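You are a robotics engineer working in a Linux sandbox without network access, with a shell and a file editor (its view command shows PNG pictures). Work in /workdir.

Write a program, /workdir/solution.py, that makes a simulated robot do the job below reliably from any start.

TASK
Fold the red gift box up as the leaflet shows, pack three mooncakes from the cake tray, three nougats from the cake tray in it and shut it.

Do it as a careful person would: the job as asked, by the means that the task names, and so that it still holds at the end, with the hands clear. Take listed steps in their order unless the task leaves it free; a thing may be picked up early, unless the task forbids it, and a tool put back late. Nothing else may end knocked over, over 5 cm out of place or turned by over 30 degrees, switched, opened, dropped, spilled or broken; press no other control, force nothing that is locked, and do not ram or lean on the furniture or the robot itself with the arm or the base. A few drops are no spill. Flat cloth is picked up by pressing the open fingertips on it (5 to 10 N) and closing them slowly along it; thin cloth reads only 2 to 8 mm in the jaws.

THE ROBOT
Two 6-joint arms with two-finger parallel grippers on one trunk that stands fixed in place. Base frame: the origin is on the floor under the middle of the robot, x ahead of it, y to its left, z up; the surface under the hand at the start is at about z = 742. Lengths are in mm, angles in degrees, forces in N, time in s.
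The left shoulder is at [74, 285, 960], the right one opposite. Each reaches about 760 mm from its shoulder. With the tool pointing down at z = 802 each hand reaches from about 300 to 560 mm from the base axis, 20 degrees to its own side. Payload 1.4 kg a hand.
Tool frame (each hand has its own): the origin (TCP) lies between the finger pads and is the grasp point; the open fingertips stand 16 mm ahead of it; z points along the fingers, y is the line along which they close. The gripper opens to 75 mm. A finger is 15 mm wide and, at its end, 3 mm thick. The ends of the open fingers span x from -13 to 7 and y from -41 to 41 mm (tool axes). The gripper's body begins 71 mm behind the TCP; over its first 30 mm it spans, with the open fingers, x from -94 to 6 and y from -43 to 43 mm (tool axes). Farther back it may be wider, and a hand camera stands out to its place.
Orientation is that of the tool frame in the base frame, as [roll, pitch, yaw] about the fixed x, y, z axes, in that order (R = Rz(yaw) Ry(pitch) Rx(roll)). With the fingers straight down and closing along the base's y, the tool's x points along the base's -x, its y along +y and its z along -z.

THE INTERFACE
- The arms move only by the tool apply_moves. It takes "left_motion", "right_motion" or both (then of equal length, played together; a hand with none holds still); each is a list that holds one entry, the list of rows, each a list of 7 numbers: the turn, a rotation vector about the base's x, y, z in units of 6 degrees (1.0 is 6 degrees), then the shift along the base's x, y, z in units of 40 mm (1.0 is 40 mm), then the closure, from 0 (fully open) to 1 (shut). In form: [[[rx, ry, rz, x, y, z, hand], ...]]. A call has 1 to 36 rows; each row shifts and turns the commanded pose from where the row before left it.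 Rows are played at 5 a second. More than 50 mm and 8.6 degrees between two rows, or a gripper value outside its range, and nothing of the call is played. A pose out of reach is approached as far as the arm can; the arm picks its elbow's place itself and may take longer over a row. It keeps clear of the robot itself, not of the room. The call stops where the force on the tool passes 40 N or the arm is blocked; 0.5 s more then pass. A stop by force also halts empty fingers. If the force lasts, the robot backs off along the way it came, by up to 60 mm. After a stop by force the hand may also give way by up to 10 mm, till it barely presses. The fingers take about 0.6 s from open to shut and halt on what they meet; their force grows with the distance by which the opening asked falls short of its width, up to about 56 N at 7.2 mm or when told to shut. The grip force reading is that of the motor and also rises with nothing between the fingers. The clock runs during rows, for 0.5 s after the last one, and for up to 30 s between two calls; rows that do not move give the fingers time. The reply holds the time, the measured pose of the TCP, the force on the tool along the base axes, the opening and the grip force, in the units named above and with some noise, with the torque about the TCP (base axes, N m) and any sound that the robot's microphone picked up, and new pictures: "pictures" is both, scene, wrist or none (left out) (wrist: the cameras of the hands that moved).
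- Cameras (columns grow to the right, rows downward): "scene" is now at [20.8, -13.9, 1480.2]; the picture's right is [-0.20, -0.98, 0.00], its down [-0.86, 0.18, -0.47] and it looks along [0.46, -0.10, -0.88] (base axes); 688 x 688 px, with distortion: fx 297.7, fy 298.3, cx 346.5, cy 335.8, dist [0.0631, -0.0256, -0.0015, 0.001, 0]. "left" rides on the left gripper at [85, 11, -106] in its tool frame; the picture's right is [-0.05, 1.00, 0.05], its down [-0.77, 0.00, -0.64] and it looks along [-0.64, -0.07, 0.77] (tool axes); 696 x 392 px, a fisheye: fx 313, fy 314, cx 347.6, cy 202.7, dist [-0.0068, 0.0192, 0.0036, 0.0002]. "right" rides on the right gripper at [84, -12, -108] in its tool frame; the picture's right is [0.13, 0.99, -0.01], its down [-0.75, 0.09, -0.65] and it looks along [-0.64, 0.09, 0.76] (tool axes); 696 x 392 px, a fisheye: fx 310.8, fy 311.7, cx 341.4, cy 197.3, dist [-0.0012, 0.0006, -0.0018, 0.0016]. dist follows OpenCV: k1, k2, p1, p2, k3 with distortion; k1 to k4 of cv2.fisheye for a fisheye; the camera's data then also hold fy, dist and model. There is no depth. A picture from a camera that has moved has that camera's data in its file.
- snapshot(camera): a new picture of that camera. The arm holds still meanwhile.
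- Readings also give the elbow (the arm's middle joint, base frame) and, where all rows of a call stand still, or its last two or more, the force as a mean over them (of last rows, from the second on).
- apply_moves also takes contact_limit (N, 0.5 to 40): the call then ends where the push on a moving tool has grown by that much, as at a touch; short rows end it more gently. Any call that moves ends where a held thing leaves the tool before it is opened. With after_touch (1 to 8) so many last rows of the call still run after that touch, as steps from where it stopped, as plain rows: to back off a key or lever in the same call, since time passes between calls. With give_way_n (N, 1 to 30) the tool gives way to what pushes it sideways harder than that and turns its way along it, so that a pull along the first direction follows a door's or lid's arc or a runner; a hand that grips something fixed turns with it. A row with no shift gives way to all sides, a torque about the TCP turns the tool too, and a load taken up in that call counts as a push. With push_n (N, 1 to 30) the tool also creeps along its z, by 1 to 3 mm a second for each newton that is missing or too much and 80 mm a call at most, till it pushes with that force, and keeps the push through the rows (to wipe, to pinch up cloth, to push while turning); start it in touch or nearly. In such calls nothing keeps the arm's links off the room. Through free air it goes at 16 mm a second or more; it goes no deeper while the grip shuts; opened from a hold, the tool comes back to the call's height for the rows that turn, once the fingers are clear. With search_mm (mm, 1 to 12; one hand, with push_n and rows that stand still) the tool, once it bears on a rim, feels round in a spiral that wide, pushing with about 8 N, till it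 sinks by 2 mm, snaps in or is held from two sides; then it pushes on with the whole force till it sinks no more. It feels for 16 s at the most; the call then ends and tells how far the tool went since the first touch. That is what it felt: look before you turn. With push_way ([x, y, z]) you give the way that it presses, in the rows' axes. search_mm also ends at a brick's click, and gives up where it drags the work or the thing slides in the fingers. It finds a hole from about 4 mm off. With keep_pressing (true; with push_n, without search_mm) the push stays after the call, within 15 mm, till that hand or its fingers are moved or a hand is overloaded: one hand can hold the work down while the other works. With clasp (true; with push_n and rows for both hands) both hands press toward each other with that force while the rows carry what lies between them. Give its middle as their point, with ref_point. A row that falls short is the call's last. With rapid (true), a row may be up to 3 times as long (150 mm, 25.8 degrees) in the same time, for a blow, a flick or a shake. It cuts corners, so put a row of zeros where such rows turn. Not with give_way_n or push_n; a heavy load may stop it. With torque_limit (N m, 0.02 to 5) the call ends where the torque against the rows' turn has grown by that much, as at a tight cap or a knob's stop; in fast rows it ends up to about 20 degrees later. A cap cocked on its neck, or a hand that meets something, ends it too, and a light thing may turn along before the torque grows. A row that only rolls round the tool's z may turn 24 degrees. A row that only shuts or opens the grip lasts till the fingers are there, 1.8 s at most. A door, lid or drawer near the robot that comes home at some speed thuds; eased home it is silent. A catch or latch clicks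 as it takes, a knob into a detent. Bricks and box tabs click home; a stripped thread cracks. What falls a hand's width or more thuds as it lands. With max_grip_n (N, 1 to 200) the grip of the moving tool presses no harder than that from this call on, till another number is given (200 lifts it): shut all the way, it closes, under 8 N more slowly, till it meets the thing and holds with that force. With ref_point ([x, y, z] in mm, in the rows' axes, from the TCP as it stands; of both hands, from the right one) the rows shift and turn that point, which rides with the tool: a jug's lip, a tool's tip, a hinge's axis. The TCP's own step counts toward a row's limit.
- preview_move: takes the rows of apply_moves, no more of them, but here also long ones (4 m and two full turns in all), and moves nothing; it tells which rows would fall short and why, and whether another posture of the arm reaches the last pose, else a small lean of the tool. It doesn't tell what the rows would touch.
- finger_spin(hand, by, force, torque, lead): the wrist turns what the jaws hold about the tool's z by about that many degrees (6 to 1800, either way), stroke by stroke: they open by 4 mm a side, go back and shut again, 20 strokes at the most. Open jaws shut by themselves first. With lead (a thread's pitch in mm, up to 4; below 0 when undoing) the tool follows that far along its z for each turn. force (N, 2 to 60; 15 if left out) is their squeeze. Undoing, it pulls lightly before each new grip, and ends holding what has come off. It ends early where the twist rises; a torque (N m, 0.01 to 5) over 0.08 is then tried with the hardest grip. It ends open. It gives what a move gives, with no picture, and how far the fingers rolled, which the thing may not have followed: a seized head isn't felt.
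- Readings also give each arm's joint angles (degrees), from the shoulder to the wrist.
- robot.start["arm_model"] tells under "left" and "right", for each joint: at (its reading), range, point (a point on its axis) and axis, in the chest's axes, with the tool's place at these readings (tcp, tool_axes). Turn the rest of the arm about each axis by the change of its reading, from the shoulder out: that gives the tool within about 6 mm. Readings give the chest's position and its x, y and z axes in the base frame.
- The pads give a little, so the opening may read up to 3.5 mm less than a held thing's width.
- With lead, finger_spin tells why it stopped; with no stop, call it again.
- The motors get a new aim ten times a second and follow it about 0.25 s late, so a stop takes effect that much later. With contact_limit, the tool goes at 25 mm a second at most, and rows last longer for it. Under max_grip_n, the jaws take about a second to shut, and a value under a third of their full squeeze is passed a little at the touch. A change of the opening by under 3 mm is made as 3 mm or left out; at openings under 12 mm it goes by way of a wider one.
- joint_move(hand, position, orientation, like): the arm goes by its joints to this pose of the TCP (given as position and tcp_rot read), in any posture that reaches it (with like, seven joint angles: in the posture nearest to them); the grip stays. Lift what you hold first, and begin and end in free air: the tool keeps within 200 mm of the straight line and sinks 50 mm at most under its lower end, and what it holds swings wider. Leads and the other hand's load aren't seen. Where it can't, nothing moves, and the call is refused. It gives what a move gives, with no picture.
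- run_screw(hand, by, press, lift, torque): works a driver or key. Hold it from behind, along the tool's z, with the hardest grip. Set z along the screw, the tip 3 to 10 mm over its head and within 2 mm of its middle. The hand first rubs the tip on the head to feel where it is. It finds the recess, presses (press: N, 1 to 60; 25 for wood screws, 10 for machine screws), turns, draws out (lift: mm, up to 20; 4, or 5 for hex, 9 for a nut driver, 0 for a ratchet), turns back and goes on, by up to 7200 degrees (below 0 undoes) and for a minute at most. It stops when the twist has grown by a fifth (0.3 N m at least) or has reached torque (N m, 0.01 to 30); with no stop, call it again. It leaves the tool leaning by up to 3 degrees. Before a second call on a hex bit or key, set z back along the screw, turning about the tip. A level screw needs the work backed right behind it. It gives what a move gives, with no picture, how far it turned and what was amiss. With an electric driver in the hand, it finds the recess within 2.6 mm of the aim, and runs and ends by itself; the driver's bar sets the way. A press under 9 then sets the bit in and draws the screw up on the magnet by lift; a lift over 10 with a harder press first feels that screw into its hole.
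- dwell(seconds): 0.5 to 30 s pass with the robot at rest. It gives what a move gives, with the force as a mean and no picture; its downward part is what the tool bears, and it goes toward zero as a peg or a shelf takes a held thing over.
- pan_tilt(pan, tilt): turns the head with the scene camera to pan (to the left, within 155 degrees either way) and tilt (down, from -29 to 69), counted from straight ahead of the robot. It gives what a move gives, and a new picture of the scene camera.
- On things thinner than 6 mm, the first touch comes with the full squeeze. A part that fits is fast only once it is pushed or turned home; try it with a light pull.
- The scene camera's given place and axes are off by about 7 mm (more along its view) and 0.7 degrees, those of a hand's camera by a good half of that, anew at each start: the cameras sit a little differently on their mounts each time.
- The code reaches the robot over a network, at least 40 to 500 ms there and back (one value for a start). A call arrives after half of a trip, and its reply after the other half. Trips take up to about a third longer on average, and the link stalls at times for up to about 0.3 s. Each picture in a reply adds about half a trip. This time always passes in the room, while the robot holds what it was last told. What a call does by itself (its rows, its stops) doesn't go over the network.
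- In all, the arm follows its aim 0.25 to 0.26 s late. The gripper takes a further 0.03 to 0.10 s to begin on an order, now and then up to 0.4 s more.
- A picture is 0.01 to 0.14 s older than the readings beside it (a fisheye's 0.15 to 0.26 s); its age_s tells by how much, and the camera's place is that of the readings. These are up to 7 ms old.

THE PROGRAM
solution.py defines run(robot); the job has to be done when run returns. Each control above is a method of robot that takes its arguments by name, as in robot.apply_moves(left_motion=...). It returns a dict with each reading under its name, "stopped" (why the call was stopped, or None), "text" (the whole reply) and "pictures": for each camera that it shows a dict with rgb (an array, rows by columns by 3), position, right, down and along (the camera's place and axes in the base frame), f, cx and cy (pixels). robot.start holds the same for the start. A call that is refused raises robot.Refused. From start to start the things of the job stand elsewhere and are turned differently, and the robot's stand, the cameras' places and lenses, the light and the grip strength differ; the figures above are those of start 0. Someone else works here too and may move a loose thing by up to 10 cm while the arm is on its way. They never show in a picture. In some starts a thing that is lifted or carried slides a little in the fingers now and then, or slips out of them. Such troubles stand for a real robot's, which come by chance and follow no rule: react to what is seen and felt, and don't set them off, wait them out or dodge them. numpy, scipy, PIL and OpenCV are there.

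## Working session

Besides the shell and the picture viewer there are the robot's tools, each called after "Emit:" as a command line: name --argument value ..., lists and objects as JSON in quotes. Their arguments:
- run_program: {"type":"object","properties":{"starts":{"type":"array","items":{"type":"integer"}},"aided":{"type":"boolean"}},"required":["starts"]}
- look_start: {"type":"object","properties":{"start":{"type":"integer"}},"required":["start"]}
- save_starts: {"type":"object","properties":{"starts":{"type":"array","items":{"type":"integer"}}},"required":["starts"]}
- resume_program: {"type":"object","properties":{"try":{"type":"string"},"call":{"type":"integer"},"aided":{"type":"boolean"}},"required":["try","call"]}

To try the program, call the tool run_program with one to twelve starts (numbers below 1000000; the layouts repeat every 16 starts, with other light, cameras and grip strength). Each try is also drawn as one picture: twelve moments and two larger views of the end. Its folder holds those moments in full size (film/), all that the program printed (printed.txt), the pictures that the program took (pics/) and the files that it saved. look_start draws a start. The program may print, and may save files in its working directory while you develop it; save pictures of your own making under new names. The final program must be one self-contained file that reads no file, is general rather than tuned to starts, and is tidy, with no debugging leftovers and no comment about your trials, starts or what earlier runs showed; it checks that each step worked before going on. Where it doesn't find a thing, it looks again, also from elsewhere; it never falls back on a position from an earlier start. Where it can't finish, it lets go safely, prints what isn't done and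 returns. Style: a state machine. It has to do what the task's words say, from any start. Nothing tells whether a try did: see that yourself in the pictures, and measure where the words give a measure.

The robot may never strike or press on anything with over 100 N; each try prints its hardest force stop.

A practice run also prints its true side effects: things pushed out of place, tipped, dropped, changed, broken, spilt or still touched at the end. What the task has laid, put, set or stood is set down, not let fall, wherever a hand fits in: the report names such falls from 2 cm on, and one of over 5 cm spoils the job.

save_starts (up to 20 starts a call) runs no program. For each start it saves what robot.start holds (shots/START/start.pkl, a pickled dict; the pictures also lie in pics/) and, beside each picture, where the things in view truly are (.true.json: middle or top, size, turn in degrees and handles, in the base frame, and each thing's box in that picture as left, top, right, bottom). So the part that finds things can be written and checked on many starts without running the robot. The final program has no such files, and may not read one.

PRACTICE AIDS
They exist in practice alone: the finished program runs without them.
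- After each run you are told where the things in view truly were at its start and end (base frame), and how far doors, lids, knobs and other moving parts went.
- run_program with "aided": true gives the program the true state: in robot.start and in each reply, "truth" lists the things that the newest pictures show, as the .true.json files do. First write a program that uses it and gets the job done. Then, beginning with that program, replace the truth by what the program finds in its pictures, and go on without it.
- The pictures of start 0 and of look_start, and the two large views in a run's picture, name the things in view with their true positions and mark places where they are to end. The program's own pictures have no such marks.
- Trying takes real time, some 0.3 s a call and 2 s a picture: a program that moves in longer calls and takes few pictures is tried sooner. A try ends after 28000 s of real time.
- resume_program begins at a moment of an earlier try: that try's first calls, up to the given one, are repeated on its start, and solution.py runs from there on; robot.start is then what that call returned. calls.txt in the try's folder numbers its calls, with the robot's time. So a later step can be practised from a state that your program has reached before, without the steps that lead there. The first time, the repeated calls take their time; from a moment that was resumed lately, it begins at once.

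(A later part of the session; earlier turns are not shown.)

```bash
cd /workdir && ls && wc src/*.py
```

```text
dev
pics
runs
shots
solution.py
src
src_old
start0
tmp
   369   2011  15287 src/a_geometry.py
   346   2178  18992 src/b_sight.py
   159   1220   9338 src/bb_things.py
   194   1172  10445 src/c_arms.py
    69    497   4322 src/d_plan.py
   292   2353  16467 src/e_ways.py
   351   2186  19407 src/f_worker.py
   414   2052  20473 src/g_job.py
  2194  13669 114731 total
```

```bash
cd /workdir && cat src/g_job.py
```

```text
# ---------------------------------------------------------------- the job

SIDES = [name for name in FOLDS if name.endswith("side")]
FRONT_EARS = [name for name in FOLDS if name.endswith("front ear")]
EARS = [name for name in FOLDS if name.endswith("back ear")] + FRONT_EARS
LID_PANELS = {"left lid wing": (157, 82), "right lid wing": (157, 82), "lid flap": (141, 70)}  # the bend, and the least to stay
PER_KIND = 3
CAKE_GRIP = 4
GRIP_HEIGHT = 5


def any_angle(name):
    return [{name: angle} for angle in range(0, 97, 3)]


LATCHED = dict.fromkeys(front(0, 0), 90)
FRONTS = [LATCHED] + [front(wall, knee) for wall in (0, 4, *range(10, 67, 7)) for knee in (*range(0, 50, 5), *range(50, 130, 15))]
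LIDS = [{"back wall": wall, "lid": lid} for wall in range(0, 91, 8) for lid in range(0, 91, 6) if lid < wall + 40]


class Job(Worker):
    """The states of the job. Each first checks whether its aim is met, works on it if not, and names the next state."""

    def __init__(self, robot):
        super().__init__(robot)
        self.state = self.interrupted = "find box"
        self.visits, self.setbacks = Counter(), 0
        self.carried = self.source = None
        self.settled = None  # the loose cakes that are known to lie flat and free

    def find_box(self):
        if self.belief.update([self.overview(self.visits[self.state], (0, 90, 180, 270))]) < 0.5:
            self.belief.loosen(20)
            raise Trouble("the flat box is not in sight")
        self.calibrate()
        return "find tray"

    def find_tray(self):
        view = self.overview(self.visits[self.state])
        self.see_tray(view)
        self.table = find_table(view, np.array([self.supply, self.belief.box[:3, 3]]))
        self.clutter = find_clutter(view, self.level, np.r_[card_balls(self.belief.poses()), cake_balls(self.cakes)])
        return "clear tray"

    def clear_tray(self):
        place = parking(self.tray, self.cakes, self.belief.box, self.server, self.room_for_tray)
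        if length(place - self.supply) < 25 + 10 * max(self.visits[self.state] - 3, 0) or self.visits[self.state] > 7:
            return "raise sides"
        self.see_tray(self.view_from_above(self.supply))
        self.drag_tray(place)
        return "clear tray"

    def raise_sides(self):
        """A side is bent again if it springs back far; with each attempt a little more of that is put up with."""
        names = [name for name in SIDES if self.belief.angles[name] < min(77, 82 - 1.5 * self.visits[self.state])]
        if not names:
            return "tuck ears"
        self.bend(Crease(self.belief.angles, names[0]), 140)
        self.survey(names[0], any_angle(names[0]))
        return "raise sides"

    def tuck_ears(self):
        names = [name for name in EARS if self.belief.angles[name] < 72]
        if not names:
            return "raise front"
        name, target = names[0], 142 if names[0] in FRONT_EARS else 138
        rotation, _ = self.team_up(tucking(self.belief.angles, name, target))
        crease, start = Crease(self.belief.angles, name), self.belief.angles[name]
        self.stroke([on_ear(crease, rotation, start, 9)], 15)
        for angles in np.linspace(start, target, 15).reshape(3, -1):
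            self.stroke([on_ear(crease, rotation, angle) for angle in angles], 12)
        self.belief.expect_fold(name, SET * target + 4)
        self.arms.wait(6)
        self.stroke([raised(on_ear(crease, rotation, target - 25, 1), height) for height in (0, 45)], 15)
        self.right_side(crease, rotation)
        self.survey(name, any_angle(name))
        return "tuck ears"

    def raise_front(self):
        angles = self.belief.angles
        if angles["front wall"] > 40:
            return "right sides"
        self.bend(Front(angles), 162, rolling({**angles, **front(*ROLL[0][:2])}))
        for name in SIDES:  # the rising wall may have pushed them out
            self.belief.expect_fold(name, angles[name] - 1)
        self.survey("front wall", FRONTS)
        return "raise front"

    def right_sides(self):
        """A side that leans out holds its ear too high for the inner wall to pass over it."""
        angles = self.belief.angles
        angle, name = min((angles[PANELS[name].parent], name) for name in FRONT_EARS)
        if angle > 73.5 or self.visits[self.state] > 3:
            return "roll front"
        rotation, _ = self.team_up(righting(angles, name), rolling(angles))
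        self.right_side(Crease(self.belief.angles, name), rotation)
        self.belief.expect_fold(PANELS[name].parent, 78)
        self.survey(name)
        return "right sides"

    def roll_front(self):
        arms, angles = self.arms, self.belief.angles
        wall, knee = roll_start(angles)
        if wall > 80 and ("click" in arms.heard or self.visits[self.state] > 4):
            return "crease lid"
        place, _ = self.team_up(rolling(angles))
        self.stroke([on_front(*place, wall, knee, 62, room=20)], 15)
        for stage in (stage for stage in ROLL if sum(stage[:2]) >= wall + knee):
            self.stroke([on_front(*place, *stage)], 10)
            for _ in range(20):  # the ears slowly give way under the inner wall
                if arms.force(self.actor)[2] > 22:
                    arms.wait(3)
        for name in [*SIDES, *FRONT_EARS, *LATCHED]:
            self.belief.expect_fold(name, 89, 2)
        self.press_tabs(place)
        end = self.at_rest(self.actor)._replace(opening=30)
        self.stroke([end, end, raised(end, 60)], 20, max_grip_n=200)
        self.lift(self.holder)
        self.survey("front wall", FRONTS)
        return "roll front"

    def press_tabs(self, place):
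        """A pinch brings the tabs over their slots; then the ridge is pressed down, and slowly gives way until they click."""
        arms, hand, pitch = self.arms, self.actor, -21
        arms.heard = ""
        for grip in (8, 16, 30, 50):
            self.stroke([astride(*place, -12)] * 4, 10, max_grip_n=grip)
            if grip > 8:
                arms.wait(4)
            if arms.width(hand) < 12.5 - 0.04 * grip:
                break
        self.stroke([astride(*place, pitch)] * 3, 10, max_grip_n=min(grip, 10))
        for attempt in range(28):
            force = length(arms.force(hand))
            if force < 33 and pitch > -40:
                pitch -= 1 if force < 27 else 0.5
                self.stroke([astride(*place, pitch)], 10, max_grip_n=min(grip, 10 if attempt < 18 else 4))
            if force > 27:
                arms.wait(2)
            if "click" in arms.heard or arms.width(hand) > 16:
                return

    def crease_lid(self):
        """The wings and the flap are creased while the table still backs the lid."""
        names = [name for name, (_, least) in LID_PANELS.items() if self.belief.angles[name] < least]
        if not names:
            return "raise back"
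        self.bend(Crease(self.belief.angles, names[0]), LID_PANELS[names[0]][0])
        self.survey(names[0], any_angle(names[0]))
        return "crease lid"

    def raise_back(self):
        angles = self.belief.angles
        if angles["back wall"] > 16:
            return "find cakes"
        grip, _ = self.team_up(hoisting(angles), packing(self.belief.box, self.server), shutting({**angles, "back wall": 27}))
        self.stroke([on_wing(*grip, angles["back wall"], 40)])
        self.move(10, 5, dict(max_grip_n=15), **{self.actor: [on_wing(*grip, angles["back wall"], 0)]})
        for angle in range(10, 71, 15):
            self.stroke([on_wing(*grip, angle, 0, 1)])
        self.belief.expect_fold("back wall", 27)
        self.arms.wait(6)
        self.stroke([on_wing(*grip, 55, 0, 0.5), on_wing(*grip, 34, 0)])
        end = on_wing(*grip, 34, 40)
        self.move(10, 3, dict(max_grip_n=200), **{self.actor: [end]})
        self.stroke([Goal(shifted(end.pose, (0, -25, 50)))], 20)
        self.lift(self.holder)
        self.survey("back wall", LIDS)
        return "raise back"

    def missing(self):
        return [kind for kind in KINDS if sum(cake.kind == kind for cake in self.packed) < PER_KIND]

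    def wanted(self):
        return [cake for cake in self.cakes if cake.kind in self.missing()]

    def strays(self):
        return [cake for cake in self.wanted() if all(length(cake.foot - known.foot) > 30 for known in self.settled)]

    def find_cakes(self):
        self.make_room(packing(self.belief.box, self.server), shutting(self.belief.angles))
        self.see_tray(self.overview(self.visits[self.state]))
        for point in (self.supply, *(self.belief.box[:3, 3] + ahead * X for ahead in (0, 130, -80))):
            if not self.wanted():
                self.see_cakes(self.view_from_above(point))
        if not self.wanted():
            raise Trouble("no more cakes are in sight")
        return "take cake"

    def settle_cake(self):
        """A cake may stand on edge, lean or lie cramped; then a fingertip on its top draws it to where there is room."""
        arms, hand, stray = self.arms, self.server, self.strays()[0]
        upright = fit_cake(self.hide_packed(self.view_from_above(stray.foot)), stray._replace(size=CAKE_SIZE), 20, 5, 90)
        others = [cake for cake in self.cakes if cake is not stray]
        around = np.r_[self.room_for_hand.obstacles, rim_balls(self.tray), cake_balls(others),
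                       balls_at(apply(self.belief.box, cake_balls(self.packed)[:, :3]), 8)]

        def room(shift):
            balls = cake_balls([stray._replace(foot=upright.foot + shift)])
            inward = length(upright.foot - self.supply) - length(upright.foot + shift - self.supply)
            return min(gap(balls, around), inset(self.table, balls[:, :3]).min(), 20) + 0.12 * inward

        press = self.choose(Work(Ways(probes(upright.foot), hands=[hand])), np.eye(4), self.room_for_hand)[hand].goals[0]
        self.serve(raised(press, 25).pose)
        arms.move(10, 6, **{hand: [Goal(raised(press, 25).pose, 0)]})
        shifts = 40 * heading(upright.yaw + np.arange(90, 450, 45))
        cramped = room(0) < min(max(map(room, shifts)) - 10, 6)
        height = arms.feel(42 if cramped else 26, **{hand: press}).get(hand)
        if height is None or height < -27:  # it lies flat
            self.settled = [*self.settled, stray]
        if height is not None:
            shift = max(shifts[::4] if height > -12 else shifts, key=room)
            press = raised(press, height)
            arms.move(4, 2, **{hand: [press, press._replace(pose=shifted(press.pose, 1.2 * shift))]})
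            self.cakes = [*others, stray._replace(foot=upright.foot + shift)]
        self.lift(hand)
        return "take cake"

    def take_cake(self):
        arms, hand = self.arms, self.server
        if not self.missing():
            return "shut lid"
        if self.wanted():
            self.see_cakes(self.view_from_above(np.mean([cake.foot for cake in self.wanted()], 0)))
        if not self.wanted():
            return "find cakes"
        self.settled = self.cakes if self.settled is None else self.settled
        if self.strays():
            return "settle cake"
        self.settled = []
        grips = Ways(cake_grips(self.cakes, self.missing(), self.tray, self.belief.box, hand), hands=[hand])
        cake, yaw = self.choose(Work(grips), np.eye(4), self.room_for_hand)[hand].choice
        self.settled = self.cakes = [known for known in self.cakes if known is not cake]
        self.serve(at_cake(cake.foot, yaw, 50, OPEN).pose)
        view = self.look(hand)
        view.clear[:] = 1  # the open fingers hide nothing of the cake, so what is dark around it is shadow
        seen = fit_cake(self.hide_packed(view), cake._replace(size=CAKE_SIZE), 30, spill=1.2)
        if seen.match < 0.4 or abs(wrapped(seen.yaw - yaw, 90)) > 20:
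            return "find cakes"
        at = partial(at_cake, seen.foot, yaw + wrapped(seen.yaw - yaw, 90))
        arms.move(15, 1, **{hand: [at(30, seen.size + 15)]})
        height = arms.touch(**{hand: at(3, None)})[hand] + 1.5 + GRIP_HEIGHT
        arms.move(10, 6, dict(max_grip_n=CAKE_GRIP), **{hand: [at(height, None), at(height, None), at(height, 0)]})
        if abs(arms.width(hand) - CAKE_SIZE) > 9:
            arms.move(10, 3, **{hand: [at(height, seen.size + 15)]})
            raise Trouble("the fingers did not close on the cake")
        self.carried, self.source = seen._replace(size=arms.width(hand) + 1), at(height, 0)
        arms.move(12, **{hand: [at(height + 32, 0)]})
        return "place cake"

    def place_cake(self):
        arms, hand, cake = self.arms, self.server, self.carried
        if not arms.carries(hand):
            return "find cakes"
        ahead = np.sign(self.belief.box[0, 0]) * X
        place = cell(cake.kind, (1 - sum(known.kind == cake.kind for known in self.packed)) * (cake.size + 3) * ahead[0])
        self.serve(self.belief.box @ at_cake(place, bearing(ahead), 70, 0).pose)
        view, = self.glance(hand)
        held = fit_cake(self.belief.place(view), cake._replace(foot=arms.tip(hand) - GRIP_HEIGHT * Z), 12, 0.5)
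        if not arms.carries(hand):
            raise Trouble("the cake has slipped out")
        offset = (held.foot - arms.tip(hand)) @ self.belief.box[:3, 0] * X * (held.match > 0.1)
        self.move(10, 1, **{hand: [at_cake(place - offset - back * ahead, bearing(ahead), GRIP_HEIGHT + height, 0)
                                   for back, height in ((6, 55), (6, 12), (6, 4), (0, 3), (0, 0.5))]})
        end = self.at_rest(hand)._replace(opening=arms.width(hand) + 8)
        self.move(8, 3, **{hand: [end]})
        self.move(15, **{hand: [raised(end, 70)]})
        seen = fit_cake(self.hide_packed(self.look(hand)), cake._replace(foot=apply(self.belief.box, place)), 6, 0.5)
        if seen.match < 0.15:
            return "find cakes"
        self.packed.append(seen._replace(foot=place, yaw=0))
        return "take cake"

    def shut_lid(self):
        angles = self.belief.angles
        if is_shut(angles):
            return "clear box"
        place, guide = self.team_up(shutting(angles))
        guides = [on_ridge(*guide, *stage) for stage in GUIDE]
        self.stroke([on_lid(*place, angles["back wall"], angles["lid"], *stage) for stage in ((0, 12), (40, 8), (40,))], 15)
        for stage in SWING:
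            self.stroke([on_lid(*place, *stage)], 15)
            self.check_lid_runs()
        self.arms.wait(4)
        self.move(6, 1, **{self.holder: [self.at_rest(self.holder), *guides[1:4]]})
        for stage in TUCK:
            self.move(8, **{self.actor: [on_lid(*place, *stage)]})
            self.check_lid_runs()
        self.move(10, **{self.holder: guides[4:]})
        for stage in (*SEAT, *((*SEAT[-1], 0, down) for down in (2, 5, 10))):
            self.move(8, 3, **{self.actor: [on_lid(*place, *stage)]})
        self.arms.wait(6)
        self.move(10, **{self.actor: [on_lid(*place, *SEAT[-1], room) for room in (1, 30)]})
        self.arms.wait(3)
        for name in LIDS[0]:
            self.belief.expect_fold(name, 88)
        self.belief.find_folds([self.look("scene")], LIDS)
        self.survey("floor", LIDS)
        return "shut lid"

    def check_lid_runs(self):
        if self.arms.force(self.actor)[2] > 18:
            raise Trouble("the lid has caught on something")

    def clear_box(self):
        """Push the box out of the way by which the tray goes back; where the hands cannot, the tray nudges it aside."""
        if self.home is None:
            return "check lid"
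        self.see_tray(self.overview(self.visits[self.state]))
        lane = np.concatenate([rim_balls(self.tray)[::2] + np.r_[share * (self.home[:3, 3] - self.supply), 0]
                               for share in np.linspace(0, 1, 8)])
        card = card_balls(self.belief.poses())
        if gap(card, lane) > 12 or self.visits[self.state] > 4:
            return "return tray"
        box, options = self.belief.box, []
        for normal, distance in product((X, Y, -X, -Y), range(20, 361, 20)):
            target = box @ frame(origin=distance * normal)
            moved = card + np.r_[(target - box)[:3, 3], 0]
            if inset(self.table, moved[:, :3]).min() > -20 and gap(moved, lane) > gap(card, lane):
                options.append((0.1 * distance + 5 * max(30 - gap(moved, lane), 0), target))
        for _, target in sorted(options, key=lambda option: option[0]):
            if self.can_slide(box, target):
                self.slide(target, LIDS)
                return "shut lid"
        return "return tray"

    def return_tray(self):
        self.see_tray(self.view_from_above(self.supply))
        spin = wrapped(bearing(self.home[:, 0]) - bearing(self.tray.pose[:, 0]), 180)
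        if length(self.home[:3, 3] - self.supply) < 25 and abs(spin) < 15:
            return "check lid"
        self.drag_tray(self.home[:3, 3], spin)
        return "return tray"

    def check_lid(self):
        self.survey("floor", LIDS)
        return "done" if is_shut(self.belief.angles) else "shut lid"

    def recover(self):
        """After a trouble: let go, look at the box afresh, and take up the state that was interrupted."""
        self.let_go()
        if self.setbacks > 1:
            for hand, pose in AWAY.items():
                with suppress(self.robot.Refused):
                    if self.arms.tip(hand)[2] < self.headroom - 20:
                        self.arms.escape(hand, within_reach(hand, shifted(self.arms.pose(hand), 100 * Z)))
                    self.arms.escape(hand, within_reach(hand, pose))
            self.overview(self.setbacks + 1)
        if len(self.belief.mount) == len(HANDS):
            doubtful = {"raise sides": map(any_angle, SIDES), "tuck ears": map(any_angle, EARS), "raise front": [FRONTS],
                        "right sides": [FRONTS], "roll front": [FRONTS], "crease lid": map(any_angle, LID_PANELS),
                        "raise back": [LIDS], "shut lid": [LIDS], "clear box": [LIDS]}
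            self.survey("floor", *doubtful.get(self.interrupted, []))
        if self.interrupted in ("clear tray", "return tray"):
            self.see_tray(self.overview(self.visits[self.state]))
        return "place cake" if any(map(self.arms.carries, HANDS)) else self.interrupted

    def step(self):
        """Run the present state once."""
        self.visits[self.state] += 1
        if self.visits[self.state] > STATES[self.state].visits:
            self.state = "stuck"
            return
        if self.state != "recover":
            self.interrupted = self.state
        try:
            self.state, self.setbacks = STATES[self.state].act(self), 0
        except (Trouble, self.robot.Refused) as trouble:
            print(f"{self.state}: {trouble}")
            self.state, self.setbacks = "recover", self.setbacks + 1

    def finish(self):
        """Put back a cake that is still carried, take the hands away, and say what is left undone."""
        try:
            for hand in filter(self.arms.carries, HANDS):
                self.arms.travel(self.headroom, **{hand: raised(self.source, 30)})
                self.arms.move(10, 3, **{hand: [self.source, self.source._replace(opening=self.carried.size + 12)]})
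            self.go(max(self.headroom, 900), **AWAY)
        except (Trouble, self.robot.Refused) as trouble:
            print(f"finish: {trouble}")
        if self.state != "done":
            print("Not done:", ", ".join(list(STATES)[list(STATES).index(self.interrupted):-1]))


State = namedtuple("State", "act visits")
STATES = {
    "find box": State(Job.find_box, 4),
    "find tray": State(Job.find_tray, 4),
    "clear tray": State(Job.clear_tray, 8),
    "raise sides": State(Job.raise_sides, 12),
    "tuck ears": State(Job.tuck_ears, 12),
    "raise front": State(Job.raise_front, 9),
    "right sides": State(Job.right_sides, 4),
    "roll front": State(Job.roll_front, 7),
    "crease lid": State(Job.crease_lid, 16),
    "raise back": State(Job.raise_back, 8),
    "find cakes": State(Job.find_cakes, 9),
    "settle cake": State(Job.settle_cake, 16),
    "take cake": State(Job.take_cake, 34),
    "place cake": State(Job.place_cake, 16),
    "shut lid": State(Job.shut_lid, 9),
    "clear box": State(Job.clear_box, 9),
    "return tray": State(Job.return_tray, 9),
    "check lid": State(Job.check_lid, 4),
    "recover": State(Job.recover, 20),
}


def run(robot):
    job = Job(robot)
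    while job.state in STATES:
        job.step()
    job.finish()
```

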